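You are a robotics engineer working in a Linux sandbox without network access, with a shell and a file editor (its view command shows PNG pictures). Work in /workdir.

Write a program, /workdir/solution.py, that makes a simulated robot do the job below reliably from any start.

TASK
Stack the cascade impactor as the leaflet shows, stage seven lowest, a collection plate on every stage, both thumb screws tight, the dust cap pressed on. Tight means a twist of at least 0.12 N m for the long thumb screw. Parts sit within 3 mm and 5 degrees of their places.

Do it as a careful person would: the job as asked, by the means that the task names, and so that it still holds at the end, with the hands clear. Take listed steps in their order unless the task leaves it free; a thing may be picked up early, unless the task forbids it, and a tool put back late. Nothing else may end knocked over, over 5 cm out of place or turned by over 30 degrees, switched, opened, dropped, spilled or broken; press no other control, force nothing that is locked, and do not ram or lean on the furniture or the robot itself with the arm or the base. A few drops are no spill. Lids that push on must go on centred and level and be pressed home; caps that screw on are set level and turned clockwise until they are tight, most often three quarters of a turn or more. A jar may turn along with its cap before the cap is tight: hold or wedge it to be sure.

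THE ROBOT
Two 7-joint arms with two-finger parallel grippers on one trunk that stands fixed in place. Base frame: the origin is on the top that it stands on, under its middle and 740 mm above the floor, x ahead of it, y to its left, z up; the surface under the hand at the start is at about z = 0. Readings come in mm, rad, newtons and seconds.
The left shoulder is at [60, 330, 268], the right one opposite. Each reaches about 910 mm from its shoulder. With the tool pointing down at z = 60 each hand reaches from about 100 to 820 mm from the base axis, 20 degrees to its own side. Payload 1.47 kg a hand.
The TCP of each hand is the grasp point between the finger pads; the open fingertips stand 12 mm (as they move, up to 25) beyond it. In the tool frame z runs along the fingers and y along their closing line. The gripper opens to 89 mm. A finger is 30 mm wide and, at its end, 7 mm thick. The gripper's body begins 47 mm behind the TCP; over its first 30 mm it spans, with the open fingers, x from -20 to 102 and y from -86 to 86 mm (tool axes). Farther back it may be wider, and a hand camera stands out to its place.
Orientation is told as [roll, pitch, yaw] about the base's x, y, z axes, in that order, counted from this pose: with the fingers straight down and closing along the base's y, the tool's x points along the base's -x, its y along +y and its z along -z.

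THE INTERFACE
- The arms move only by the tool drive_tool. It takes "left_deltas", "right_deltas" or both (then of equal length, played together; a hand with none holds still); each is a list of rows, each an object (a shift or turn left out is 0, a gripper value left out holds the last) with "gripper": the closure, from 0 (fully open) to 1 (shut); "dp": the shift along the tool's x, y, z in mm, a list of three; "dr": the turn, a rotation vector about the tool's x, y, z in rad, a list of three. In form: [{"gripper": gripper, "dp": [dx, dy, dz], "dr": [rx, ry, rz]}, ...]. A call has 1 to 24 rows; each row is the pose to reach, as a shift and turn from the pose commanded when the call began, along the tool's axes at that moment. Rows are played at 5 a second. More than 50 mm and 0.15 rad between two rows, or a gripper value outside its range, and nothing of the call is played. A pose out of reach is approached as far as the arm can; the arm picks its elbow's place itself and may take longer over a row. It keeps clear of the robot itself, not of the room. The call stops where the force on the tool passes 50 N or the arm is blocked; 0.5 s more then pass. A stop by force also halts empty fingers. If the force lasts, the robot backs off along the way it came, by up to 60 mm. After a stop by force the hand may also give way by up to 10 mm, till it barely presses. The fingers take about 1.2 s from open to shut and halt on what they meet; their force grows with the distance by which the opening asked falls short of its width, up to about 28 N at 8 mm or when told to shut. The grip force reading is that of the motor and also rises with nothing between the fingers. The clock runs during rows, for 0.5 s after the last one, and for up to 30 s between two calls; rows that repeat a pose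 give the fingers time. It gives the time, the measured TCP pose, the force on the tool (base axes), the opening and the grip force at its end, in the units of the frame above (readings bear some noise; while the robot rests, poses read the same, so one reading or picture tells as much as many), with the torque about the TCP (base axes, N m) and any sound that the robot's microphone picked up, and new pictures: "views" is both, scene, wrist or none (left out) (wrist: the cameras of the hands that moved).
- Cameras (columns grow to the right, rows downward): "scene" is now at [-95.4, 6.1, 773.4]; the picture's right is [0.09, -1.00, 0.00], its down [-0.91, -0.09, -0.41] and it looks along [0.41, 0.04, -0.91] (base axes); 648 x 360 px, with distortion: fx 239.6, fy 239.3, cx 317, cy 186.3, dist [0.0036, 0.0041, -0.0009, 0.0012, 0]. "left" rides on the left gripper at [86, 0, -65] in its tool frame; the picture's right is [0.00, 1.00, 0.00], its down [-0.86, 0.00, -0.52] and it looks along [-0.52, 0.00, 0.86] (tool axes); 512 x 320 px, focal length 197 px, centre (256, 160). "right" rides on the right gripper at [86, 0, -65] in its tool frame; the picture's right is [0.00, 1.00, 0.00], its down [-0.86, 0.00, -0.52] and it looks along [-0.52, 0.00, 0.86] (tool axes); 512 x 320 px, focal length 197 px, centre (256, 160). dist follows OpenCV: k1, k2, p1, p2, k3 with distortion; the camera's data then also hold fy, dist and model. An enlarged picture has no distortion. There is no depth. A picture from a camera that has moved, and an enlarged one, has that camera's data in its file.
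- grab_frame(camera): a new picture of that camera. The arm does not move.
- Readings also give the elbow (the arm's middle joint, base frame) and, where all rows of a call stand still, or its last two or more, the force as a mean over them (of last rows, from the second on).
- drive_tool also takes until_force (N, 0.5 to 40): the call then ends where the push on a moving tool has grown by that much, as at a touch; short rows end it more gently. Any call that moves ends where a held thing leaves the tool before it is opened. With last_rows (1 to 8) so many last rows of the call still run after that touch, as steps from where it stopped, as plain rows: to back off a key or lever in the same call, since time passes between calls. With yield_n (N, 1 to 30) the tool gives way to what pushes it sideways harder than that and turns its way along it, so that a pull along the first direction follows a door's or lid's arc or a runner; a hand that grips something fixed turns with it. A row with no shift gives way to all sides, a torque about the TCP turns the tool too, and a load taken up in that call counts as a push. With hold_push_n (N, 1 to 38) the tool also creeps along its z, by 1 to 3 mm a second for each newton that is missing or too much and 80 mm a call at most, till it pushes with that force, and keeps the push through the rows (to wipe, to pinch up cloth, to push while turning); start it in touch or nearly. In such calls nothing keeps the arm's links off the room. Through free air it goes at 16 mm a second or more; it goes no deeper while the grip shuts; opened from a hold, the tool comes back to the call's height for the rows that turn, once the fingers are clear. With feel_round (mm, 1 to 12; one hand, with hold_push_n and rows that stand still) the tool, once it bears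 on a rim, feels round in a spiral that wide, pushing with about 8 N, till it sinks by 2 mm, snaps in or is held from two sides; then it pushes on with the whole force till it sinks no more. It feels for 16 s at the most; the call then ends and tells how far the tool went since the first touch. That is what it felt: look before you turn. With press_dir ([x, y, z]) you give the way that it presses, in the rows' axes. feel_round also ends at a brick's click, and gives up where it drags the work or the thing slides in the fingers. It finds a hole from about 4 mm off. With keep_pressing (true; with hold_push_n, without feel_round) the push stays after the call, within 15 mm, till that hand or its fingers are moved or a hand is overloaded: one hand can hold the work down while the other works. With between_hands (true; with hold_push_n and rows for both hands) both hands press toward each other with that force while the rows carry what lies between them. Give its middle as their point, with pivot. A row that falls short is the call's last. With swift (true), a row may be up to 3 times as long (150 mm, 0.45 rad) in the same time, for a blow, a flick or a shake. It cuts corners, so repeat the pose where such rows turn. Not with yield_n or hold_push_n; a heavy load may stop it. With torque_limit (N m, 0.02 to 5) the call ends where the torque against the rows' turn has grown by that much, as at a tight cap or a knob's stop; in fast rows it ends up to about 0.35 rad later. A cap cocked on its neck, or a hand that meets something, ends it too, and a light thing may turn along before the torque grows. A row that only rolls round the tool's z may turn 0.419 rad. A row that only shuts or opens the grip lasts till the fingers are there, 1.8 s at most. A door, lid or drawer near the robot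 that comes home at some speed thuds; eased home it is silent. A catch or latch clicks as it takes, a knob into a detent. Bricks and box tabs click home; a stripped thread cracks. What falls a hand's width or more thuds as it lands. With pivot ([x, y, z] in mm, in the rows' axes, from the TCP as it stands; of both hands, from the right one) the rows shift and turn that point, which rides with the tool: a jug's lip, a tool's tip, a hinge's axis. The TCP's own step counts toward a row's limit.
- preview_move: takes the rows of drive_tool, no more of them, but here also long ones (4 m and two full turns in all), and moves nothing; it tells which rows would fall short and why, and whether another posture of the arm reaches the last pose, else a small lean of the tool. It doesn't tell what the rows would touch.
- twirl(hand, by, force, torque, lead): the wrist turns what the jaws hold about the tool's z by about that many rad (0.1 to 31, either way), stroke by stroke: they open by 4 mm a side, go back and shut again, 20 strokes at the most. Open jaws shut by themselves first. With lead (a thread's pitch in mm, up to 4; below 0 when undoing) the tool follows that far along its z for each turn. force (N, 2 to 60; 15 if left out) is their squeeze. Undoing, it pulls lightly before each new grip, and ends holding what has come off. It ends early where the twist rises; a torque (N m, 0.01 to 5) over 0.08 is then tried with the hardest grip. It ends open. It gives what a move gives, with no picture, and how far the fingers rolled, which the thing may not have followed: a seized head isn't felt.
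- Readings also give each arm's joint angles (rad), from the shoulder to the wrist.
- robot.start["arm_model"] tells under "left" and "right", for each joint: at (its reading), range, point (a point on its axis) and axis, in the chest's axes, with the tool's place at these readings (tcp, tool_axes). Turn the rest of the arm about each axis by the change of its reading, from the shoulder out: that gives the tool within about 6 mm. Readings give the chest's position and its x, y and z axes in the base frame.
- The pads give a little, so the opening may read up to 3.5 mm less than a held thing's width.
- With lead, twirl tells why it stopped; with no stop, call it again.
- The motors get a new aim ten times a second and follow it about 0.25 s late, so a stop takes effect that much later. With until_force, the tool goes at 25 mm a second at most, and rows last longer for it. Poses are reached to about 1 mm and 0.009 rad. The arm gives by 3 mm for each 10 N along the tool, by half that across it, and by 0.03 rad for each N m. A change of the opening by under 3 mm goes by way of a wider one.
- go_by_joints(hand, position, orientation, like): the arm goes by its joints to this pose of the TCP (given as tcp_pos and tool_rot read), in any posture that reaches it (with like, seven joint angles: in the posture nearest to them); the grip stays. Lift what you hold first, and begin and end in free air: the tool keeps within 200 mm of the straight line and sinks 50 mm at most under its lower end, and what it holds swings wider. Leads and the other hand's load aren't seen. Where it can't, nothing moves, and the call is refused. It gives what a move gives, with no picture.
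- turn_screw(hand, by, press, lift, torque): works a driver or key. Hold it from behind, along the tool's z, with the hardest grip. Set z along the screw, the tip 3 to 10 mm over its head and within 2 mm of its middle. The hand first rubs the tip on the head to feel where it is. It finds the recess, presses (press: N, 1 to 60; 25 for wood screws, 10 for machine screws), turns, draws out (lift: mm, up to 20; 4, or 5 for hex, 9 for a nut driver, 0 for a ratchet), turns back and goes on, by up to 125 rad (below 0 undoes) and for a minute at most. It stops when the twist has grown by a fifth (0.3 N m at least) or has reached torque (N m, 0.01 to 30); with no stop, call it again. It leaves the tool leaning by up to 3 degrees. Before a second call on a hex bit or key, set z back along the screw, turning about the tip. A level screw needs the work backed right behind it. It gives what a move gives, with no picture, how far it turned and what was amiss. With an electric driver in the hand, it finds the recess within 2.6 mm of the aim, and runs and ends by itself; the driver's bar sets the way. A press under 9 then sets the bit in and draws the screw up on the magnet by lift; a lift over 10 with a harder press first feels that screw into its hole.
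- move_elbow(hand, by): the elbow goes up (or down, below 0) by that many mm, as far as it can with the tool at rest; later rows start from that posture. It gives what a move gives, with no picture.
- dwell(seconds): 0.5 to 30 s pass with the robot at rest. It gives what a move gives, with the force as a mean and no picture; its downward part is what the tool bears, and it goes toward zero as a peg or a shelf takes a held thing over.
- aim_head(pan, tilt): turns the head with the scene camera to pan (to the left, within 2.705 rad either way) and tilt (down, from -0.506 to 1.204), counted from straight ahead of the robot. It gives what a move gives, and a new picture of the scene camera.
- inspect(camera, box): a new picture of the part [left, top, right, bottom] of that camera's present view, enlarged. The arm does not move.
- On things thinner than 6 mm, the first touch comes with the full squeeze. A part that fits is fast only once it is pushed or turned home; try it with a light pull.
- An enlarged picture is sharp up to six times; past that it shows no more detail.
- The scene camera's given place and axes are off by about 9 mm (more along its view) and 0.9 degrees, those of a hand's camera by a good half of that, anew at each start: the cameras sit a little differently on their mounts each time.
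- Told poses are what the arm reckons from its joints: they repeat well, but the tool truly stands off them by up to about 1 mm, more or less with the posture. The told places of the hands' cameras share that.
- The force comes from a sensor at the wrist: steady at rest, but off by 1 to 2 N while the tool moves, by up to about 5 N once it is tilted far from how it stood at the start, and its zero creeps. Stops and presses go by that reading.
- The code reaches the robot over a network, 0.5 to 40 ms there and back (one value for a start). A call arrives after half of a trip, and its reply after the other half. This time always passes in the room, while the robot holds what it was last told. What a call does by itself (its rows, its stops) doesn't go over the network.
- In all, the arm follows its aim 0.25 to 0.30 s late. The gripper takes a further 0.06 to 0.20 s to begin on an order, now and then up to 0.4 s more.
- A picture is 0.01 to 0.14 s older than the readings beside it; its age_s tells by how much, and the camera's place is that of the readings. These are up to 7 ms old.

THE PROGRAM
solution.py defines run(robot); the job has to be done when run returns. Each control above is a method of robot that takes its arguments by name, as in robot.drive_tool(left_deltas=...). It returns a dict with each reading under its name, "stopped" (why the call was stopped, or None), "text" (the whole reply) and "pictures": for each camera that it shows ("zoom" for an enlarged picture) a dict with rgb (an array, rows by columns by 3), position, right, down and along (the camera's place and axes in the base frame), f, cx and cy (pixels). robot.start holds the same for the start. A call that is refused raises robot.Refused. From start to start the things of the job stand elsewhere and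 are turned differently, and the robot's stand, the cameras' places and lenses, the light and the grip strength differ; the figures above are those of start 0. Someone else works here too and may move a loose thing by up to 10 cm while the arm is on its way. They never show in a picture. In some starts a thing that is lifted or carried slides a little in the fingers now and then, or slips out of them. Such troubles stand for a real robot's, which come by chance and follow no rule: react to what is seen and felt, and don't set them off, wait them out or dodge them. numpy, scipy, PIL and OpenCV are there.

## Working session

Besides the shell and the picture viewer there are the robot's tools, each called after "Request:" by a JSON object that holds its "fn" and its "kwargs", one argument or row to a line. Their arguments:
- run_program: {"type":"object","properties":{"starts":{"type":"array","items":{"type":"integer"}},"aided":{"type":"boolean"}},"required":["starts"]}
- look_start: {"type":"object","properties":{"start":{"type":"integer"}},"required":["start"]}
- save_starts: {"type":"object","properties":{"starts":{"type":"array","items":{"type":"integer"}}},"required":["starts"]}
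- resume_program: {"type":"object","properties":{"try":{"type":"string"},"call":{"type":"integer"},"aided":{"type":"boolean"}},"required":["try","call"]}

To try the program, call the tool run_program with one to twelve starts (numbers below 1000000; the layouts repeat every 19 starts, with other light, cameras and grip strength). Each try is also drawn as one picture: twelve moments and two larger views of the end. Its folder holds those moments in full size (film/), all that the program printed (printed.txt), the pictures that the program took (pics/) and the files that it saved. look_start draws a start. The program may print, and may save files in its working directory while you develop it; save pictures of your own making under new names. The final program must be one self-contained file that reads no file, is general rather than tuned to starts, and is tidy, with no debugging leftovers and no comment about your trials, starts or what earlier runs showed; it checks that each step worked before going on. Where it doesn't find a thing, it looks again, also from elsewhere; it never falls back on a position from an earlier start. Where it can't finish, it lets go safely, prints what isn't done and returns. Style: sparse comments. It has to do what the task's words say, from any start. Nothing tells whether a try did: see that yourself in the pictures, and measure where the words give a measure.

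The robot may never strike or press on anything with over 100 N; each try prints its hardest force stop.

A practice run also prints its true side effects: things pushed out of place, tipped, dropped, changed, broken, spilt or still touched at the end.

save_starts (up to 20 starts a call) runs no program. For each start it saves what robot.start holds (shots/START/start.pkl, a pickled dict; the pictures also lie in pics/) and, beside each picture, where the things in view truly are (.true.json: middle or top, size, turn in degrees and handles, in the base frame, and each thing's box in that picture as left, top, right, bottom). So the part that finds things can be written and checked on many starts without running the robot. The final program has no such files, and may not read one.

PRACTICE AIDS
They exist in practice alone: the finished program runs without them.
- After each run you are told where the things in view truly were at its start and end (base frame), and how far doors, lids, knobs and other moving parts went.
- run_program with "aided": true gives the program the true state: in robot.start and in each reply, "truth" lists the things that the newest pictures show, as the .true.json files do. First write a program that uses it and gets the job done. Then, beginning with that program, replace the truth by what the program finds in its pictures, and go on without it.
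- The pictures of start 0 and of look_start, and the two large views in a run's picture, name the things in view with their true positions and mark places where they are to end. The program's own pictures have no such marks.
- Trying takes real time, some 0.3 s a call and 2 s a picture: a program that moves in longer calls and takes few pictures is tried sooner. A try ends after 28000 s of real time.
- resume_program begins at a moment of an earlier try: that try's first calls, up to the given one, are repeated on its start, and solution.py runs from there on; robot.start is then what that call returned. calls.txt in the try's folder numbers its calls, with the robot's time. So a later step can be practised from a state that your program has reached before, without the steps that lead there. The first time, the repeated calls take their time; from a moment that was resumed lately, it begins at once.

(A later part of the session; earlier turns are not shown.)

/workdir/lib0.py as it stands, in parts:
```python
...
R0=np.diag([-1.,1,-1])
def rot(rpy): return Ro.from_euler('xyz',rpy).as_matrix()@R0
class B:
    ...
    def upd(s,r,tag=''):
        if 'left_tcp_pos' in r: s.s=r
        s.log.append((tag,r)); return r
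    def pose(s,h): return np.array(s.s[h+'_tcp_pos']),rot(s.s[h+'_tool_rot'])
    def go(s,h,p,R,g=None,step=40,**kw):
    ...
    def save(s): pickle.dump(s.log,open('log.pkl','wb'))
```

View /workdir/tmp/a.png

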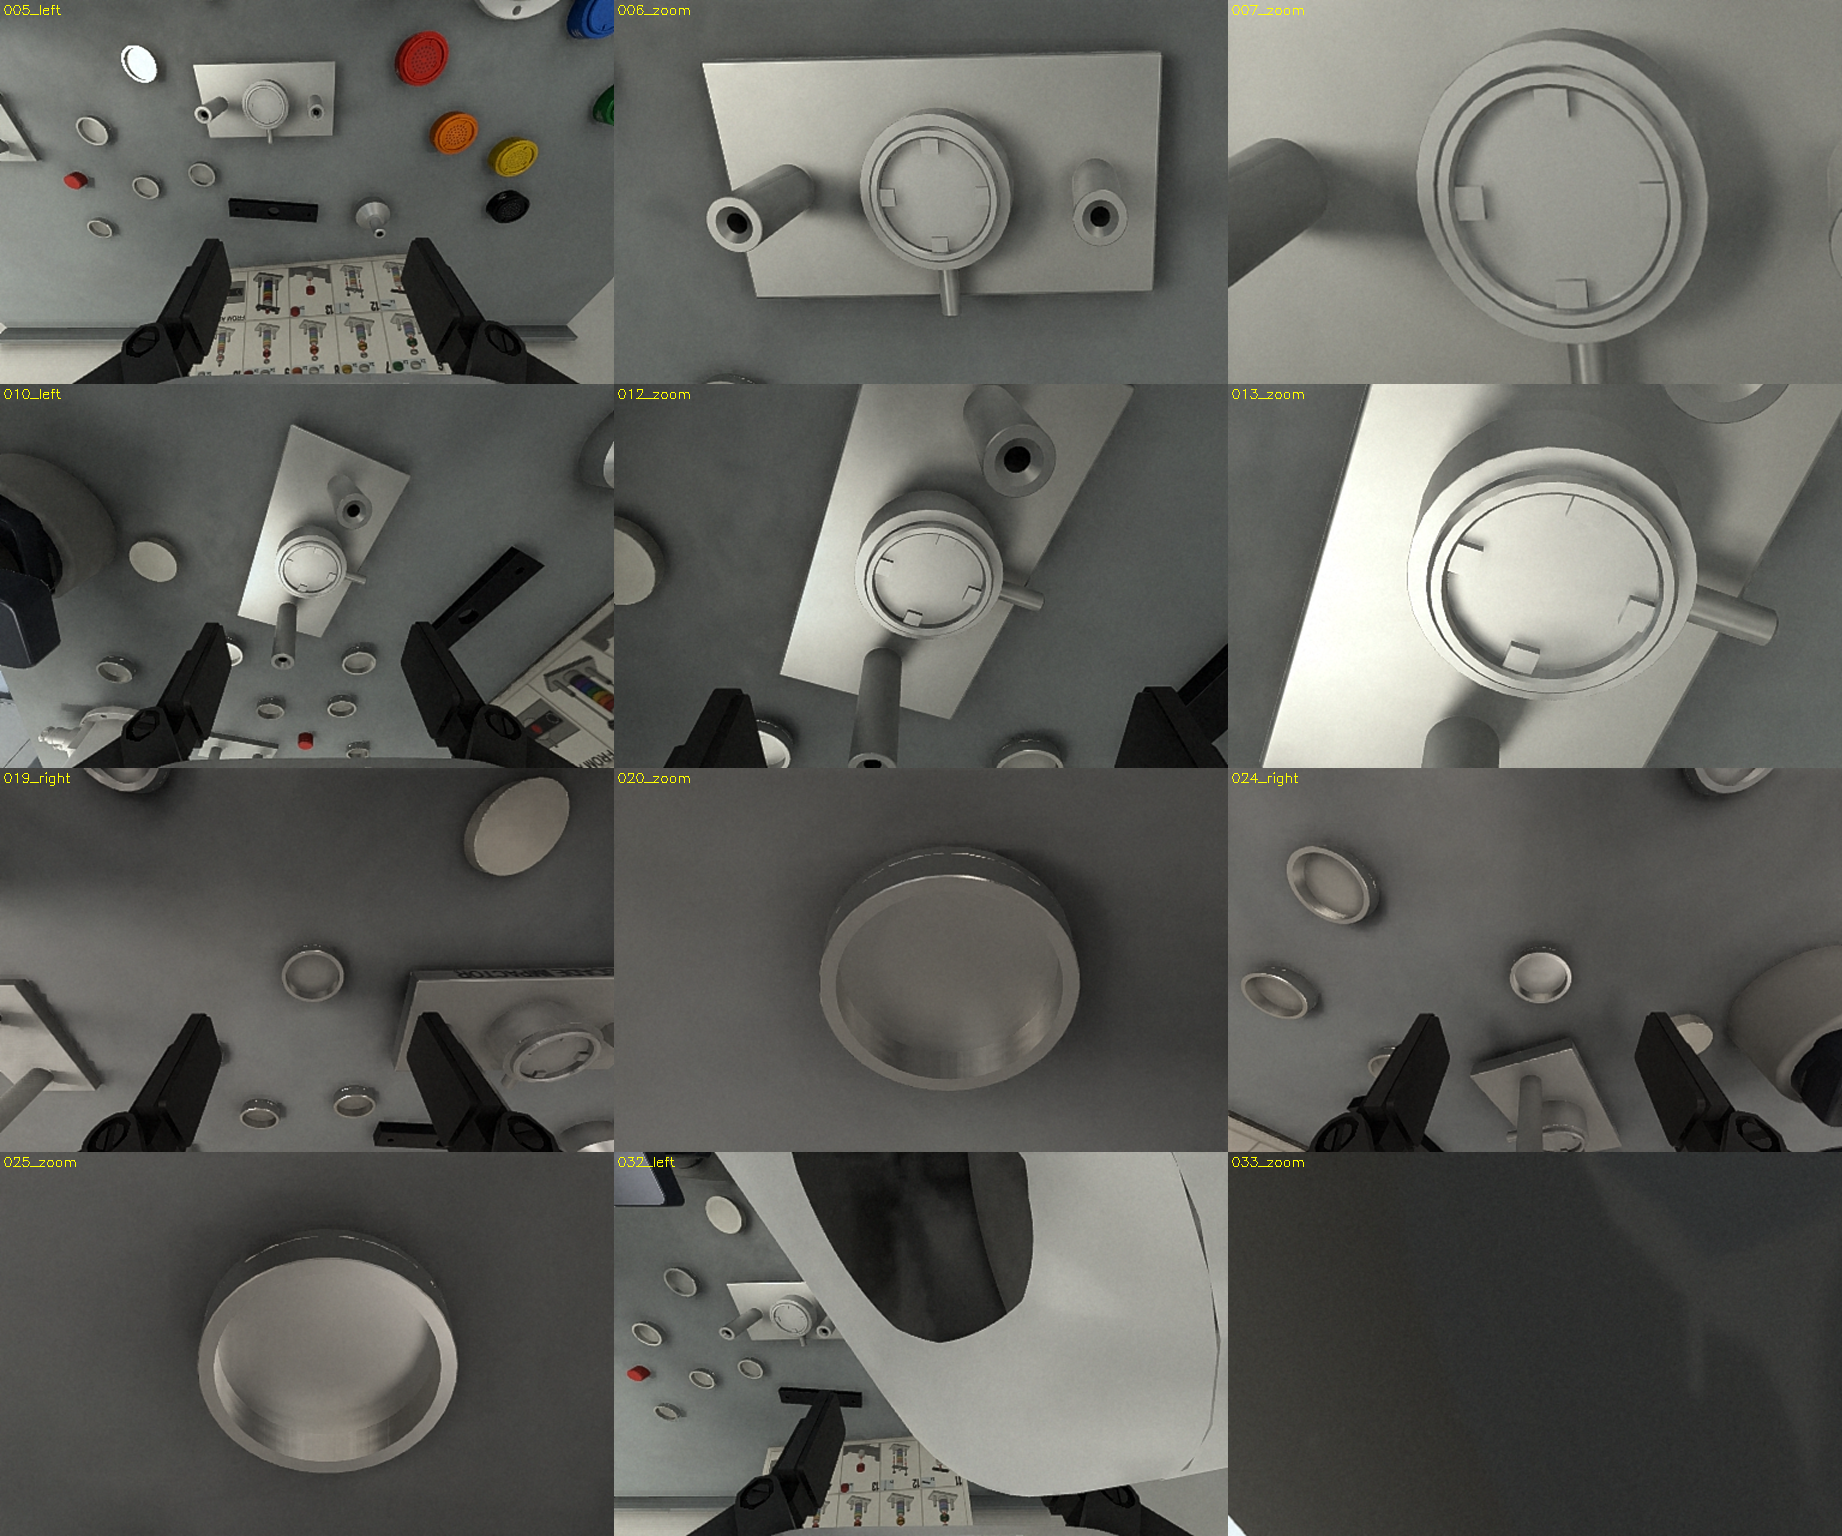

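View /workdir/tmp/b.png

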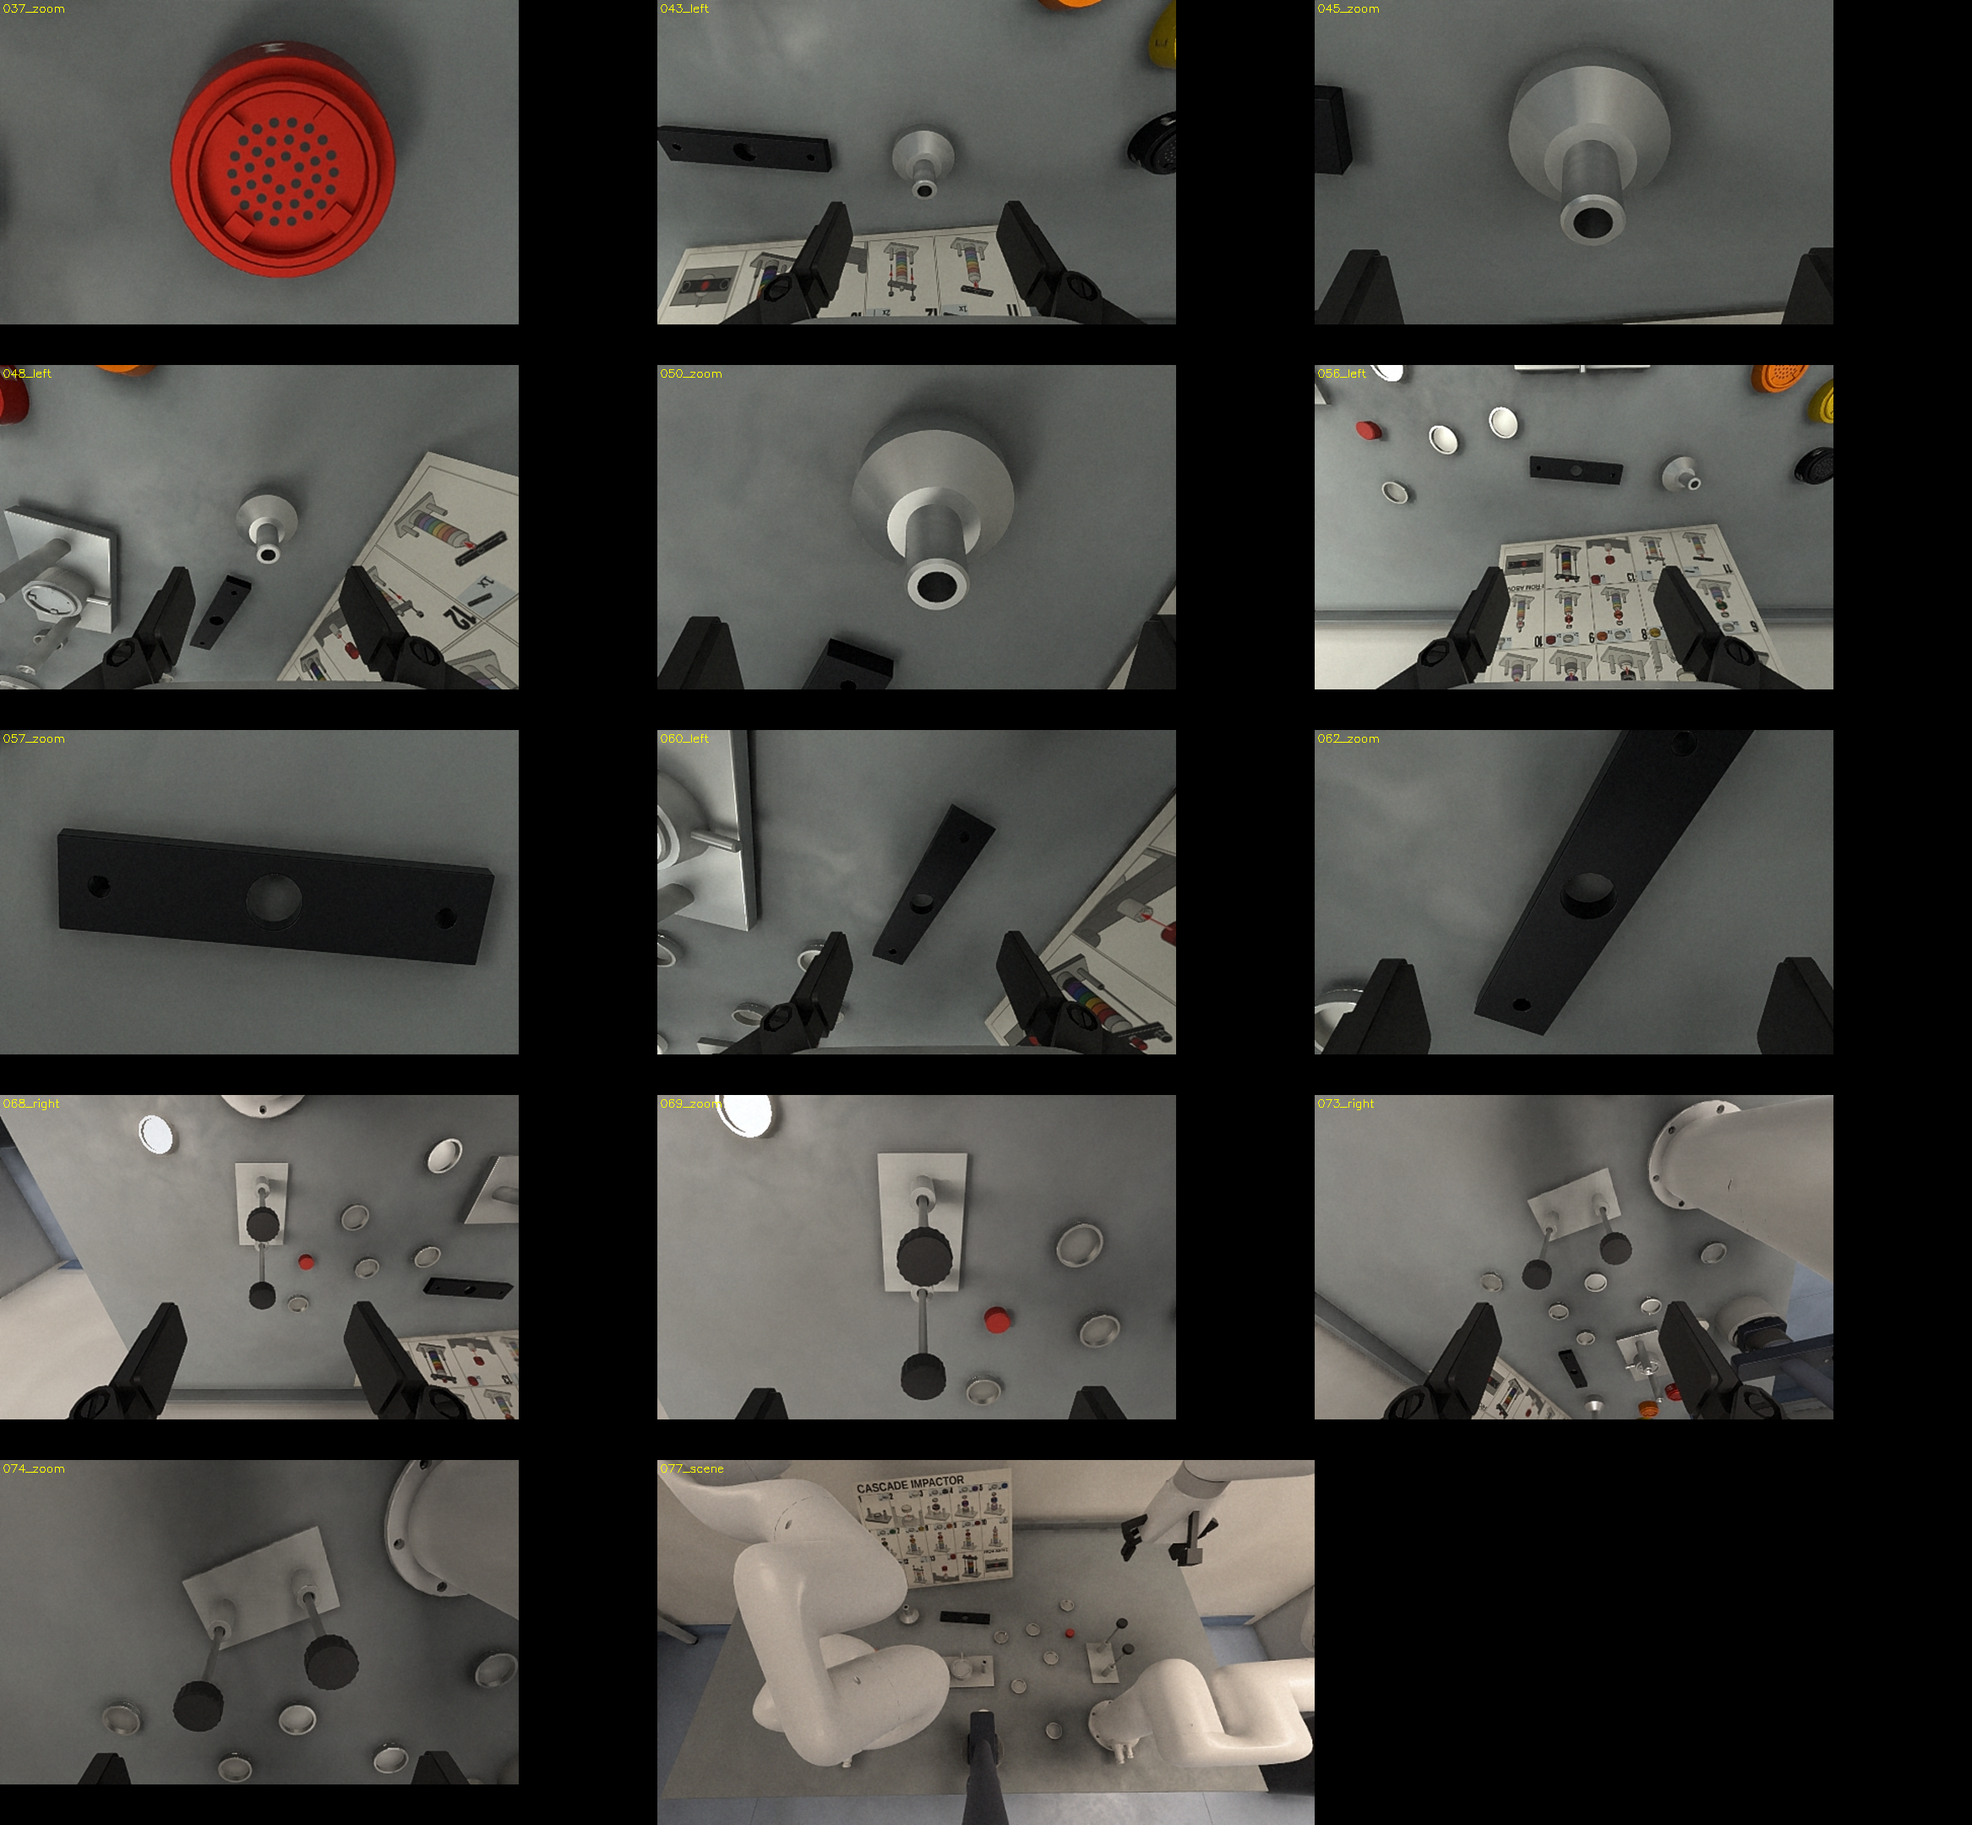

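```bash
cd /workdir; cat > t1.py <<'EOF'
import pickle,numpy as np
from scipy.spatial.transform import Rotation as Ro
from lib0 import rot
np.set_printoptions(precision=2,suppress=True,linewidth=150)
st=pickle.load(open('shots/15/start.pkl','rb'))
log=pickle.load(open('runs/003_start15/log.pkl','rb'))
def fk(m,q):
    R=np.eye(3);t=np.zeros(3);P=[];A=[]
    for p,a,d in zip(np.array(m['point']),np.array(m['axis']),np.array(q)-m['at']):
        P.append(R@p+t);A.append(R@a)
        Q=Ro.from_rotvec(a*d).as_matrix()
        t=t+R@(p-Q@p);R=R@Q
    return R@m['tcp']+t+[0,0,268],R@np.array(m['tool_axes']).T,np.array(P),np.array(A)
for h in('left','right'):
    E=[]
    for tag,r in log:
        if tag=='go':
            p,R,_,_=fk(st['arm_model'][h],r[h+'_joint angles'])
            E.append(np.r_[p-r[h+'_tcp_pos'],1e3*Ro.from_matrix(R.T@rot(r[h+'_tool_rot'])).as_rotvec()])
    print(np.abs(E).max(0),np.std(E,0))
    for s in (15,3):
        print(*fk(pickle.load(open(f'shots/{s}/start.pkl','rb'))['arm_model'][h],np.zeros(7))[:1])
    print(*fk(st['arm_model'][h],np.zeros(7)),sep='\n')
for tag,r in log:
    for c,p in r.get('pictures',{}).items():
        s=r.get('state',r)
        if c=='scene':continue
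        h=min(('left','right'),key=lambda h:np.linalg.norm(p['position']-s[h+'_tcp_pos']))
        R=rot(s[h+'_tool_rot'])
        print(c,h,R.T@(p['position']-s[h+'_tcp_pos']),1e3*R.T@p['along'],1e3*R.T@p['right'],p['f'],p['cx'],p['cy'],p['rgb'].shape)
EOF
python3 t1.py; grep -v "^go" runs/003_start15/printed.txt | sed "s/.[a-z]* joints allow a turn about the tool's z of: [^]]*\].//g" | sort | uniq -c | grep "\['\|\[\"" | cut -c1-400
```

```text
[0.49 0.75 0.89 2.2  2.66 2.49] [0.19 0.4  0.26 1.09 0.96 1.35]
[ -41.1   329.95 1150.33]
[ -40.99  329.92 1150.39]
[ -41.1   329.95 1150.33]
[[-1. -0.  0.]
 [ 0. -1. -0.]
 [ 0. -0.  1.]]
[[ 60.   330.     0.  ]
 [ 60.   330.     0.  ]
 [ 60.02 329.98 293.01]
 [112.48 330.   293.  ]
 [ 34.9  330.   635.52]
 [ 34.9  330.   635.52]
 [-41.09 329.98 732.53]]
[[ 0.  0. -1.]
 [ 0.  1.  0.]
 [-0.  0. -1.]
 [ 0.  1.  0.]
 [-0. -0. -1.]
 [ 0.  1.  0.]
 [-0.  0. -1.]]
[0.42 0.82 0.65 1.75 2.38 1.89] [0.17 0.28 0.18 0.69 0.78 0.61]
[ -41.02 -329.92 1150.29]
[ -41.05 -329.98 1150.35]
[ -41.02 -329.92 1150.29]
[[-1. -0.  0.]
 [ 0. -1.  0.]
 [ 0.  0.  1.]]
[[  60.   -330.      0.  ]
 [  60.   -330.      0.  ]
 [  59.98 -329.99  293.07]
 [ 112.5  -329.97  293.01]
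 [  35.01 -330.02  635.47]
 [  35.01 -330.02  635.47]
 [ -41.02 -329.94  732.49]]
[[ 0.  0.  1.]
 [ 0.  1.  0.]
 [-0.  0.  1.]
 [ 0.  1.  0.]
 [ 0.  0.  1.]
 [ 0.  1.  0.]
 [ 0.  0.  1.]]
left left [ 86.86   1.7  -64.81] [-516.96   -0.1   855.98] [  -0.1 1000.    -0. ] 197.2 256.0 160.0 (320, 512, 3)
zoom left [ 86.86   1.7  -64.81] [-516.96   -0.1   855.98] [  -0.1 1000.    -0. ] 637.3 380.4 394.3 (320, 512, 3)
zoom left [ 86.86   1.7  -64.81] [-516.96   -0.1   855.98] [  -0.1 1000.    -0. ] 1237.1 497.6 614.9 (320, 512, 3)
left left [ 87.89   0.28 -64.58] [-516.97    0.12  856.04] [  -0.3  1000.05   -0.4 ] 197.2 256.0 160.0 (320, 512, 3)
zoom left [ 87.89   0.28 -64.58] [-517.1     0.17  855.94] [  -0.3  1000.05   -0.4 ] 404.4 257.0 174.4 (320, 512, 3)
zoom left [ 87.89   0.28 -64.58] [-517.33    0.19  855.84] [  -0.39 1000.02   -0.5 ] 788.7 260.0 188.0 (320, 512, 3)
right right [ 86.23  -0.13 -65.33] [-517.41    0.71  855.67] [  -0.  1000.    -0.8] 197.2 256.0 160.0 (320, 512, 3)
zoom right [ 86.23  -0.03 -65.43] [-517.71    1.41  855.57] [   0.1 1000.    -1.5] 827.5 260.2 122.2 (320, 512, 3)
right right [ 86.1    0.14 -65.5 ] [-517.26    0.17  855.8 ] [ -0.69 999.96  -0.6 ] 197.2 256.0 160.0 (320, 512, 3)
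zoom right [ 86.1    0.14 -65.5 ] [-517.44    0.24  855.7 ] [ -0.69 999.96  -0.6 ] 834.3 253.9 115.6 (320, 512, 3)
left left [ 86.73   1.5  -64.73] [-517.81    0.84  855.57] [   0.2 1000.    -0.8] 197.2 256.0 160.0 (320, 512, 3)
zoom left [ 86.73   1.5  -64.73] [-517.81    0.84  855.57] [   0.2 1000.    -0.8] 1237.1 252.9 508.2 (320, 512, 3)
left left [ 88.02   0.25 -64.82] [-517.46   -0.85  855.67] [  -0.68 1000.04    0.5 ] 197.2 256.0 160.0 (320, 512, 3)
zoom left [ 88.02   0.25 -64.82] [-517.46   -0.85  855.67] [  -0.68 1000.04    0.5 ] 1187.7 259.0 470.2 (320, 512, 3)
left left [ 86.93   1.47 -64.94] [-517.23    0.12  855.99] [   0.89 1000.03    0.4 ] 197.2 256.0 160.0 (320, 512, 3)
zoom left [ 86.93   1.47 -64.84] [-517.33    0.12  855.89] [   0.99 1000.03    0.4 ] 512.4 254.7 145.7 (320, 512, 3)
left left [ 87.61   0.26 -64.85] [-517.41    0.56  855.75] [   1.43 1000.06    0.31] 197.2 256.0 160.0 (320, 512, 3)
zoom left [ 87.64   0.17 -64.85] [-517.39    0.78  855.75] [   1.53 1000.09    0.11] 515.1 253.4 146.9 (320, 512, 3)
left left [ 86.77   1.5  -64.97] [-516.39   -0.25  856.34] [  -0.2 1000.     0.2] 197.2 256.0 160.0 (320, 512, 3)
zoom left [ 86.77   1.5  -64.97] [-516.39   -0.25  856.34] [  -0.2 1000.     0.2] 917.7 260.7 425.3 (320, 512, 3)
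left left [ 87.65   0.37 -65.  ] [-517.51    0.42  855.8 ] [  0.13 999.97  -0.4 ] 197.2 256.0 160.0 (320, 512, 3)
zoom left [ 87.65   0.37 -65.  ] [-517.55    0.52  855.7 ] [  0.13 999.97  -0.4 ] 450.7 258.3 137.1 (320, 512, 3)
right right [ 86.33  -0.19 -65.63] [-516.71    0.35  856.17] [  -0.6  1000.01   -0.8 ] 197.2 256.0 160.0 (320, 512, 3)
zoom right [ 86.43  -0.19 -65.53] [-516.71    0.35  856.07] [  -0.5  1000.01   -0.8 ] 332.1 257.7 213.9 (320, 512, 3)
right right [ 85.99  -0.11 -65.8 ] [-516.13    1.16  856.42] [   0.51 1000.05   -1.1 ] 197.2 256.0 160.0 (320, 512, 3)
zoom right [ 85.99  -0.11 -65.8 ] [-516.13    1.16  856.42] [   0.51 1000.05   -1.1 ] 332.1 257.7 213.9 (320, 512, 3)
      1     ["left hand out of reach, approached as far as the arm can: row 1 (row 1: the arm would meet the robot's body; short by 18.0 mm and 0.0 rad)", ]
      3     ["left hand out of reach, approached as far as the arm can: row 1 (row 1: the arm would meet the robot's body; short by 37.0 mm and 0.0 rad)", ]
      1     ["left hand out of reach, approached as far as the arm can: row 11 (row 11: the arm would meet the robot's body; short by 22.0 mm and 0.0 rad)", ]
```

Request:
{"fn": "save_starts", "kwargs": {
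  "starts": [19,27,1008,50011]
}}

```text
shots/19: start.pkl, pics/000_scene.true.json, pics/000_right.true.json, pics/000_left.true.json
shots/27: start.pkl, pics/000_scene.true.json, pics/000_right.true.json, pics/000_left.true.json
shots/1008: start.pkl, pics/000_scene.true.json, pics/000_right.true.json, pics/000_left.true.json
shots/50011: start.pkl, pics/000_scene.true.json, pics/000_right.true.json, pics/000_left.true.json
```

```bash
cd /workdir; python3 -c "
import json,pickle
for i in (0,19,8,27,1,1008,3,50011):
    T={}
    for c in ('scene',):
        for t in json.load(open(f'shots/{i}/pics/000_{c}.true.json'))['things'][:5]:
            T[(t['name'],tuple(t['centre']))]=t
    d=pickle.load(open(f'shots/{i}/start.pkl','rb'))
    print(i,i%19,d['left_tcp_pos'],d['right_tcp_pos'],d['head pan, tilt'],'; '.join(f\"{t['name'].split()[0][:4]} {int(t['centre'][0])},{int(t['centre'][1])}\" for t in T.values()))
for i in list(range(19))+[19,27,1008,50011]:
    d=pickle.load(open(f'shots/{i}/start.pkl','rb'));p=d['pictures']
    print(i,p['scene']['position'],p['scene']['f'],p['left']['f'],p['right']['f'],p['left']['rgb'].shape[:2],d['left_joint angles'],d['right_joint angles'])
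"; cat > t1.py <<'EOF'
import pickle,numpy as np
from lib0 import rot
np.set_printoptions(precision=1,suppress=True,linewidth=150)
for i in list(range(8))+[19,27]:
    s=pickle.load(open(f'shots/{i}/start.pkl','rb'))
    o=[]
    for h in('left','right'):
        p=s['pictures'][h];R=rot(s[h+'_tool_rot'])
        o+=[R.T@(p['position']-s[h+'_tcp_pos']),1e3*R.T@p['along']]
    print(i,*o)
EOF
python3 t1.py
```

```text
0 0 [415.4, 449.6, 347.5] [462.6, -25.2, 341.7] [0.094, 1.148] impa 274,152; back 224,-42; blac 424,207; coll 45,236; purp 387,61
19 0 [331.9, 322.2, 354.0] [462.3, -26.4, 346.6] [0.065, 1.152] impa 274,152; back 224,-42; blac 424,207; coll 45,236; purp 387,61
8 8 [416.8, 498.5, 267.2] [549.4, -330.0, 267.3] [0.178, 1.094] impa 175,354; back 178,173; blac 362,683; coll 80,-61; coll 164,-23
27 8 [399.1, 471.8, 315.6] [433.4, -330.0, 315.8] [0.585, 1.196] impa 175,354; back 178,173; blac 362,683; coll 80,-61; purp 247,530
1 1 [213.6, 699.1, 333.0] [493.8, 23.3, 250.9] [-0.209, 1.201] impa 196,150; back 115,62; blac 405,231; coll 256,263; purp 313,204
1008 1 [436.4, 468.8, 274.1] [463.0, 0.4, 350.5] [0.093, 1.154] impa 196,150; back 115,62; blac 405,231; coll 256,263; purp 313,204
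3 3 [389.3, 509.0, 296.7] [462.2, 25.3, 298.9] [0.274, 1.129] impa 169,130; back 376,50; blac 305,385; coll 254,-18; coll 240,-167
50011 3 [413.7, 489.5, 260.6] [390.0, 31.4, 310.8] [0.279, 1.134] impa 169,130; back 376,50; blac 305,385; coll 254,-18; coll 240,-167
0 [-95.4   6.1 773.4] 239.6 197.2 197.2 (320, 512) [-0.92, -0.401, 0.475, 2.042, 0.18, 1.463, 2.641] [0.459, 0.094, 0.202, 1.604, -0.019, 1.445, -2.478]
1 [-100.8  -12.6  770.2] 290.4 197.2 197.2 (320, 512) [-1.752, -0.307, 0.489, 2.014, 0.145, 1.405, 1.833] [0.45, 0.3, 0.272, 1.606, -0.084, 1.248, -2.403]
2 [-96.6  23.4 775.6] 261.2 197.2 197.2 (320, 512) [-0.775, -0.37, 0.222, 2.227, 0.084, 1.278, 2.55] [0.784, 0.11, 0.099, 1.63, -0.01, 1.403, -2.255]
3 [-96.1  18.  774.7] 311.5 197.2 197.2 (320, 512) [-1.145, -0.421, 0.539, 2.19, 0.218, 1.325, 2.443] [0.59, 0.202, 0.15, 1.592, -0.031, 1.351, -2.396]
4 [-95.5  10.9 773.9] 270.7 197.2 197.2 (320, 512) [-0.946, -0.628, 0.34, 2.197, 0.197, 1.545, 2.471] [0.794, 0.086, 0.072, 1.656, -0.007, 1.4, -2.274]
5 [-95.8 -12.2 773.8] 255.3 197.2 197.2 (320, 512) [1.283, -0.7, -1.011, 2.175, -0.585, 1.419, -2.641] [1.154, -0.229, -0.628, 2.061, -0.14, 1.269, -2.562]
6 [-93.  -18.5 777.3] 298.8 197.2 197.2 (320, 512) [0.723, 0.318, 0.089, 1.55, -0.03, 1.276, -2.327] [-1.161, -0.367, 0.595, 2.258, 0.216, 1.201, 2.464]
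7 [-91.5   9.  776.9] 268.0 197.2 197.2 (320, 512) [-1.213, -0.38, 0.752, 2.091, 0.264, 1.342, 2.583] [0.506, 0.154, 0.202, 1.67, -0.031, 1.323, -2.428]
8 [-91.7  12.3 777.1] 231.5 197.2 197.2 (320, 512) [-0.62, -0.278, 0.161, 2.211, 0.047, 1.206, 2.66] [-1.285, 0.833, 1.754, 1.817, -0.815, 1.538, -2.55]
9 [-92.7   6.  775.6] 290.0 197.2 197.2 (320, 512) [-0.881, -0.635, 0.319, 2.206, 0.188, 1.546, 2.515] [0.785, 0.072, 0.068, 1.798, -0.003, 1.271, -2.285]
10 [-101.    20.3  771.6] 241.6 197.2 197.2 (320, 512) [-0.857, -0.527, 0.264, 2.145, 0.134, 1.51, 2.505] [0.826, 0.134, 0.073, 1.616, -0.01, 1.391, -2.241]
11 [-97.5  27.3 776.2] 241.6 197.2 197.2 (320, 512) [-0.819, -0.377, 0.422, 2.278, 0.162, 1.215, 2.662] [0.77, 0.07, 0.084, 1.785, -0.005, 1.286, -2.286]
12 [-102.2   21.6  771. ] 227.2 197.2 197.2 (320, 512) [-0.661, -0.337, 0.171, 2.131, 0.058, 1.344, 2.628] [0.723, 0.316, 0.093, 1.491, -0.028, 1.335, -2.325]
13 [-89.9 -14.2 779.1] 257.3 197.2 197.2 (320, 512) [0.34, 0.272, 0.314, 1.47, -0.086, 1.412, -2.484] [-1.07, -0.15, 0.744, 1.89, 0.105, 1.367, 2.789]
14 [-106.7  -39.   774.4] 256.7 197.2 197.2 (320, 512) [0.742, 0.103, 0.138, 1.759, -0.016, 1.281, -2.258] [-0.929, -0.712, 0.456, 2.25, 0.293, 1.553, 2.564]
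15 [-92.5  -1.2 775.6] 297.6 197.2 197.2 (320, 512) [-1.033, -0.312, 0.602, 2.19, 0.187, 1.218, 2.623] [0.529, 0.157, 0.183, 1.6, -0.03, 1.388, -2.428]
16 [-95.6  18.  775. ] 271.7 197.2 197.2 (320, 512) [0.785, -0.66, -0.449, 2.271, -0.269, 1.487, -2.697] [0.698, -0.192, -0.01, 1.934, -0.002, 1.398, -2.452]
17 [-105.7   41.2  776.1] 247.2 197.2 197.2 (320, 512) [-1.166, -0.262, -0.073, 1.948, -0.019, 1.452, 1.908] [0.81, 0.108, 0.073, 1.677, -0.009, 1.356, -2.258]
18 [-97.9 -30.6 777. ] 244.7 197.2 197.2 (320, 512) [0.777, 0.133, 0.124, 1.595, -0.017, 1.415, -2.238] [-0.976, -0.532, 0.545, 2.25, 0.272, 1.367, 2.59]
19 [-95.5   4.2 773.3] 230.1 197.2 197.2 (320, 512) [0.908, -0.862, -0.513, 2.251, -0.384, 1.677, -2.627] [0.463, 0.093, 0.197, 1.592, -0.017, 1.457, -2.482]
27 [-109.2   33.6  770.5] 272.6 197.2 197.2 (320, 512) [-0.52, -0.38, 0.101, 2.164, 0.038, 1.358, 2.707] [1.422, -0.869, -0.953, 2.091, -0.667, 1.632, -2.506]
1008 [-95.8   5.9 773.1] 273.9 197.2 197.2 (320, 512) [-1.22, -0.365, 0.757, 2.164, 0.258, 1.26, 2.562] [0.511, 0.157, 0.197, 1.501, -0.031, 1.485, -2.433]
50011 [-96.5  18.2 774.4] 293.8 197.2 197.2 (320, 512) [-1.176, -0.382, 0.66, 2.241, 0.246, 1.218, 2.503] [0.752, 0.033, 0.08, 1.765, -0.003, 1.342, -2.307]
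0 [ 87.2  -0.4 -64.8] [-514.6    0.   857.5] [ 86.2   0.  -65.2] [-515.1    1.   857.1]
1 [ 86.1   1.  -64.5] [-517.2    1.8  856. ] [ 86.4  -0.2 -65.1] [-518.2    1.3  855.3]
2 [ 87.4  -0.9 -64.8] [-515.9    0.6  856.7] [ 86.3  -0.  -65.2] [-516.3    1.3  856.4]
3 [ 84.7  -0.6 -64.9] [-517.6   -0.5  855.7] [ 86.2   0.  -65.6] [-517.8   -1.4  855.5]
4 [ 87.7   0.4 -64.9] [-517.2   -1.2  855.9] [ 86.4  -0.1 -65.5] [-517.9   -2.6  855.4]
5 [ 85.2  -0.4 -64.7] [-516.7   -1.   856.1] [ 85.8  -0.1 -65.4] [-515.7    0.3  856.7]
6 [ 85.1  -0.5 -64.7] [-517.5    0.3  855.7] [ 86.3  -0.2 -65.3] [-517.8    0.4  855.5]
7 [ 87.4   0.6 -64.7] [-518.     0.8  855.4] [ 86.5  -0.2 -65. ] [-517.7    1.7  855.6]
19 [ 87.9  -1.2 -64. ] [-517.5    1.4  855.7] [ 86.5  -0.1 -65.5] [-518.1    0.6  855.3]
27 [ 87.2   1.4 -65. ] [-516.5   -0.9  856.3] [ 86.3   0.1 -65.4] [-517.1   -0.3  856. ]
```

```bash
cd /workdir; cat > kin0.py <<'EOF'
import numpy as np
from scipy.spatial.transform import Rotation
SIDE = {'left': 1, 'right': -1}
DOWN = np.diag([-1.0, 1.0, -1.0])
UPPER, FORE, HAND = np.array([52.5, 0, 293]), np.array([-77.5, 0, 342.5]), np.array([-76, 0, 246.8])
FLANGE = np.diag([-1.0, -1.0, 1.0])
Q_LOW = np.array([-3.054, -2.024, -3.054, -0.052, -3.054, -1.658, -3.054])
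Q_HIGH = np.array([3.054, 2.059, 3.054, 3.159, 3.054, 3.106, 3.054])
def wrap(a): return (a + np.pi) % (2 * np.pi) - np.pi
def unit(v): return v / np.maximum(np.linalg.norm(v, axis=-1, keepdims=True), 1e-9)
def turn(axis, a):
    a = np.asarray(a, float)
    i, j = (axis + 1) % 3, (axis + 2) % 3
    m = np.zeros(a.shape + (3, 3))
    m[..., axis, axis] = 1
    m[..., i, i] = m[..., j, j] = np.cos(a)
    m[..., j, i], m[..., i, j] = np.sin(a), -np.sin(a)
    return m
def down(yaw): return turn(2, yaw) @ DOWN
def shoulder(hand): return np.array([60.0, 330.0 * SIDE[hand], 268.0])
def signs(hand): return np.where(np.arange(7) % 2, 1, -SIDE[hand])
def chain(hand, q):
    q = np.asarray(q) * signs(hand)
    frames = [turn(2, q[..., 0])]
    for k in range(1, 7):
        frames.append(frames[-1] @ turn(1 if k % 2 else 2, q[..., k]))
    elbow = shoulder(hand) + frames[2] @ UPPER
    wrist = elbow + frames[3] @ FORE
    return frames, elbow, wrist, wrist + frames[5] @ HAND, frames[6] @ FLANGE
def postures(hand, p, axes, q7=None, margin=0.05):
    q7 = np.arange(-3, 3.001, 0.04) if q7 is None else np.atleast_1d(q7) * signs(hand)[6]
    r6 = axes @ FLANGE @ turn(2, -q7)
    w = p - r6 @ HAND - shoulder(hand)
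    a, b = np.linalg.norm(UPPER), np.linalg.norm(FORE)
    bend = ((w * w).sum(1) - a * a - b * b) / (2 * a * b)
    q4 = np.arctan2(UPPER[0], UPPER[2]) - np.arctan2(FORE[0], FORE[2]) + np.arccos(np.clip(bend, -1, 1))
    w3 = UPPER + turn(1, q4) @ FORE
    lean = np.arctan2(w3[:, 0], w3[:, 2])
    w, y6 = unit(w), r6[:, :, 1]
    dot = (w * y6).sum(1)
    across = y6 - dot[:, None] * w
    c = -dot / np.tan(q4 - lean) / np.maximum(np.linalg.norm(across, axis=1), 1e-9)
    ok = (np.abs(bend) < 1) & (np.abs(c) < 1)
    q7, r6, w, q4, lean, across, c = (v[ok] for v in (q7, r6, w, q4, lean, unit(across), c))
    found = []
    for way in (1, -1):
        n = c[:, None] * across + way * np.sqrt(1 - c * c)[:, None] * np.cross(w, across)
        r3 = np.stack([n, np.cross(w, n), w], 2) @ turn(1, -lean)
        m = (r3 @ turn(1, q4)).transpose(0, 2, 1) @ r6
        q1, q3 = np.arctan2(r3[:, 1, 2], r3[:, 0, 2]), np.arctan2(r3[:, 2, 1], -r3[:, 2, 0])
        q2 = np.arccos(np.clip(r3[:, 2, 2], -1, 1))
        rest = [q4, np.arctan2(-m[:, 0, 1], m[:, 1, 1]), np.arctan2(-m[:, 2, 0], m[:, 2, 2]), q7]
        found += [np.stack([q1, q2, q3] + rest, 1), np.stack([wrap(q1 + np.pi), -q2, wrap(q3 + np.pi)] + rest, 1)]
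    q = np.vstack(found) * signs(hand)
    return q[np.all((q > Q_LOW + margin) & (q < Q_HIGH - margin), 1)]
def natural(hand,p,R):
    q=postures(hand,np.array(p,float),R)
    return q[np.argmin(q[:,2]**2+q[:,4]**2)]
EOF
python3 -c "
from kin0 import *
np.set_printoptions(precision=2,suppress=True)
print(chain('left',[-0.92, -0.401, 0.475, 2.042, 0.18, 1.463, 2.641])[3:])
q=postures('left',np.array([415,449,347.]),down(0)); print(len(q),np.abs(chain('left',q)[3]-[415,449,347]).max())
print(natural('left',[400,330,300],down(3.14)),natural('left',[400,330,300],down(1.5)))
"
cat lib0.py kin0.py > solution.py; cat >> solution.py <<'EOF'
def extra(r): return [l for l in r['text'].split('\n') if not l.startswith(('left_','right_','chest','head','time')) and 'joints allow' not in l]
def run(robot):
    b=B(robot)
    def J(h,p,R,q=None):
        q=natural(h,p,R) if q is None else q
        try:
            r=b.upd(robot.go_by_joints(hand=h,position=list(map(float,p)),orientation=Ro.from_matrix(R@R0).as_euler('xyz').tolist(),like=q.tolist()),'J')
            print('J',h,p,q.round(2),'->',r[h+'_joint angles'],r[h+'_tcp_pos'],r[h+'_tool_rot'],r['stopped'],r['time'],extra(r))
        except robot.Refused as e: print('J',h,p,q.round(2),'refused',e)
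    J('right',[300,-500,350],down(2.5))
    J('left',[350,450,350],down(3.14))
    b.upd(robot.grab_frame(camera='scene'))
    J('left',[300,0,330],down(3.14)@turn(1,-.5)); b.upd(robot.grab_frame(camera='left'))
    J('left',[300,0,330],down(3.14)@turn(1,-1.0)); b.upd(robot.grab_frame(camera='left'))
    J('left',[300,0,330],down(-2.2)@turn(1,-1.0)); b.upd(robot.grab_frame(camera='left'))
    J('left',[-200,250,330],down(-1.2)@turn(1,-.8)); b.upd(robot.grab_frame(camera='left'))
    J('left',[100,650,330],down(-1.5));
    J('left',[-250,400,330],down(-1.2)@turn(1,-.8)); b.upd(robot.grab_frame(camera='left'))
    J('left',[100,650,330],down(-1.5));
    J('left',[350,300,300],down(3.14))
    J('left',[211,52,200],down(-1.553))
    r=robot.preview_move(left_deltas=[dict(dp=[0,0,180])]); print(r)
    r=robot.preview_move(left_deltas=[dict(dp=[0,0,180]),dict(dp=[0,-200,180])]); print(r)
    b.go('left',[211,52,110],down(-1.553))
    b.go('left',[211,52,110],down(-1.553-.8),g=.15)
    b.go('left',[211,52,38],down(-1.553-.8),until_force=8,views='wrist')
    b.go('left',[211,52,38],down(-1.553-.8),g=1,views='wrist')
    b.go('left',[211,52,58],down(-1.553-.8),step=4,until_force=20,views='wrist')
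    r=robot.dwell(seconds=1);print(r['left_force'],r['left_moment'])
    b.go('left',[280,110,58],down(-1.553-.8),step=10,until_force=10,views='both')
    b.go('left',[280,110,34],down(-1.553-.8),step=4,until_force=10,views='wrist')
    b.go('left',b.pose('left')[0],down(-1.553-.8),g=.15)
    b.go('left',[280,110,200],down(-1.553-.8),views='both')
    b.save()
EOF
```

```text
(array([415.44, 449.18, 347.68]), array([[-1.,  0., -0.],
       [ 0.,  1., -0.],
       [ 0., -0., -1.]]))
164 4.547473508864641e-13
[ 0.   -0.47 -0.    2.28 -0.    1.33 -0.  ] [ 0.   -0.47 -0.    2.28 -0.    1.33 -1.64]
```

Request:
{"fn": "run_program", "kwargs": {
  "starts": [15],
  "aided": true
}}

```text
start 15: the program ran to its end; ended at 54 s after 29 calls; force stops 0; side effects: none; picture: runs/005_start15/film.png
truly, at the start (base frame, mm): impactor base middle [211.0, 52.0, 38.0], turned -89.0 degrees; black jet stage middle [376.0, 434.0, 11.0], turned -5.0 degrees; collection plate middle [165.0, -99.0, 5.0], turned -53.0 degrees; purple jet stage middle [70.0, 180.0, 11.0], turned -98.0 degrees; collection plate middle [337.0, -152.0, 5.0], turned 65.0 degrees; collection plate middle [48.0, -178.0, 5.0], turned -78.0 degrees; yellow jet stage middle [287.0, 402.0, 11.0], turned 158.0 degrees; collection plate middle [246.0, -193.0, 5.0], turned 131.0 degrees; orange jet stage middle [251.0, 304.0, 11.0], turned 150.0 degrees; collection plate middle [419.0, -262.0, 5.0], turned -140.0 degrees; red jet stage middle [161.0, 237.0, 11.0], turned 162.0 degrees; collection plate middle [314.0, -59.0, 5.0], turned -1.0 degrees; inlet cone middle [387.0, 210.0, 31.0], turned -70.0 degrees; clamp yoke middle [383.0, 45.0, 6.0], turned -95.0 degrees; long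 thumb screw middle [197.0, -332.0, 86.0], turned -90.0 degrees; long thumb screw middle [266.0, -332.0, 86.0], turned -90.0 degrees
truly, at the end (base frame, mm): impactor base middle [281.0, 110.0, 38.0], turned -89.0 degrees; backup filter middle [84.0, -4.0, 5.0], turned 115.0 degrees; black jet stage middle [376.0, 434.0, 11.0], turned -5.0 degrees; collection plate middle [165.0, -99.0, 5.0], turned -53.0 degrees; purple jet stage middle [70.0, 180.0, 11.0], turned -98.0 degrees; collection plate middle [139.0, -461.0, 5.0], turned 54.0 degrees; blue jet stage middle [113.0, 425.0, 11.0], turned 102.0 degrees; collection plate middle [337.0, -152.0, 5.0], turned 65.0 degrees; green jet stage middle [211.0, 516.0, 11.0], turned 170.0 degrees; collection plate middle [48.0, -178.0, 5.0], turned -78.0 degrees; yellow jet stage middle [287.0, 402.0, 11.0], turned 158.0 degrees; collection plate middle [246.0, -193.0, 5.0], turned 131.0 degrees; orange jet stage middle [251.0, 304.0, 11.0], turned 150.0 degrees; collection plate middle [419.0, -262.0, 5.0], turned -140.0 degrees; red jet stage middle [161.0, 237.0, 11.0], turned 162.0 degrees; collection plate middle [314.0, -59.0, 5.0], turned -1.0 degrees
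e': [56.0, 56.0, 62.0], 'yaw': -70.0, 'tilt': 0, 'foot_top_z': [0.0, 62.0]}], 'pictures': {}}
go left [211  52 110] -> [211.2, 51.6, 110.3] [0.0, 0.002, -1.552] None [1.077, -0.325, -0.003, 2.742, -0.002, 0.726, 2.663] [-0.1, -0.1, 0.2] 88.8 t 32.4
    ["left joints allow a turn about the tool's z of: [6.283, -0.524]"]
go left [211  52 110] -> [211.1, 51.7, 109.4] [0.004, -0.002, -2.355] None [1.213, -0.33, -0.147, 2.747, -0.072, 0.719, 1.915] [0.5, -0.1, 0.0] 75.8 t 34.1
    ["left joints allow a turn about the tool's z of: [5.76, -1.222]"]
go left [211  52  38] -> [210.8, 52.7, 38.2] [0.002, 0.0, -2.353] None [1.21, -0.089, -0.143, 2.801, -0.03, 0.424, 1.883] [0.2, -0.2, -0.1] 75.8 t 37.5
    ["left joints allow a turn about the tool's z of: [5.061, -1.222]"]
go left [211  52  38] -> [209.6, 53.1, 37.5] [-0.003, 0.0, -2.353] None [1.21, -0.086, -0.141, 2.801, -0.028, 0.429, 1.883] [-2.0, 2.2, 0.2] 55.9 t 39.1
    ["left joints allow a turn about the tool's z of: [5.061, -1.222]"]
go left [211  52  58] -> [212.1, 50.9, 58.1] [-0.005, 0.002, -2.353] None [1.197, -0.154, -0.134, 2.78, -0.04, 0.518, 1.89] [0.1, -0.2, -17.1] 55.9 t 41.7
    ["left joints allow a turn about the tool's z of: [5.76, -1.222]"]
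[0.3, -0.1, -17.1] [0.02, 0.03, 0.0]
go left [280 110  58] -> [280.3, 109.5, 58.9] [0.01, -0.005, -2.353] None [1.044, -0.19, -0.283, 2.813, -0.101, 0.504, 1.642] [0.0, -0.2, -17.1] 55.9 t 47.4
    ["left joints allow a turn about the tool's z of: [5.411, -1.396]"]
go left [280 110  34] -> [279.6, 110.3, 37.5] [0.0, 0.004, -2.355] stopped in row 7 (left hand): the force on the tool changed by as much as was asked; the commanded pose now lies on the row's line, as far along as the tool got [1.049, -0.103, -0.279, 2.817, -0.075, 0.424, 1.628] [-2.1, 2.9, -10.9] 55.9 t 49.6
    ["left joints allow a turn about the tool's z of: [5.411, -1.396]", "stopped in row 7 (left hand): the force on the tool changed by as much as was asked; the commanded pose now lies on the row's line, as far along as the tool got"]
go left [279.6 110.3  37.5] -> [279.3, 110.5, 37.5] [-0.003, -0.003, -2.354] None [1.049, -0.103, -0.281, 2.815, -0.061, 0.428, 1.614] [0.1, -0.4, 0.1] 75.5 t 52.2
    ["left joints allow a turn about the tool's z of: [5.411, -1.396]"]
go left [280 110 200] -> [280.5, 109.7, 199.6] [0.004, 0.004, -2.353] None [1.012, -0.536, -0.208, 2.609, -0.126, 1.058, 1.684] [0.2, 0.0, 0.1] 75.5 t 53.8
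    ["left joints allow a turn about the tool's z of: [5.76, -2.269]"]
```

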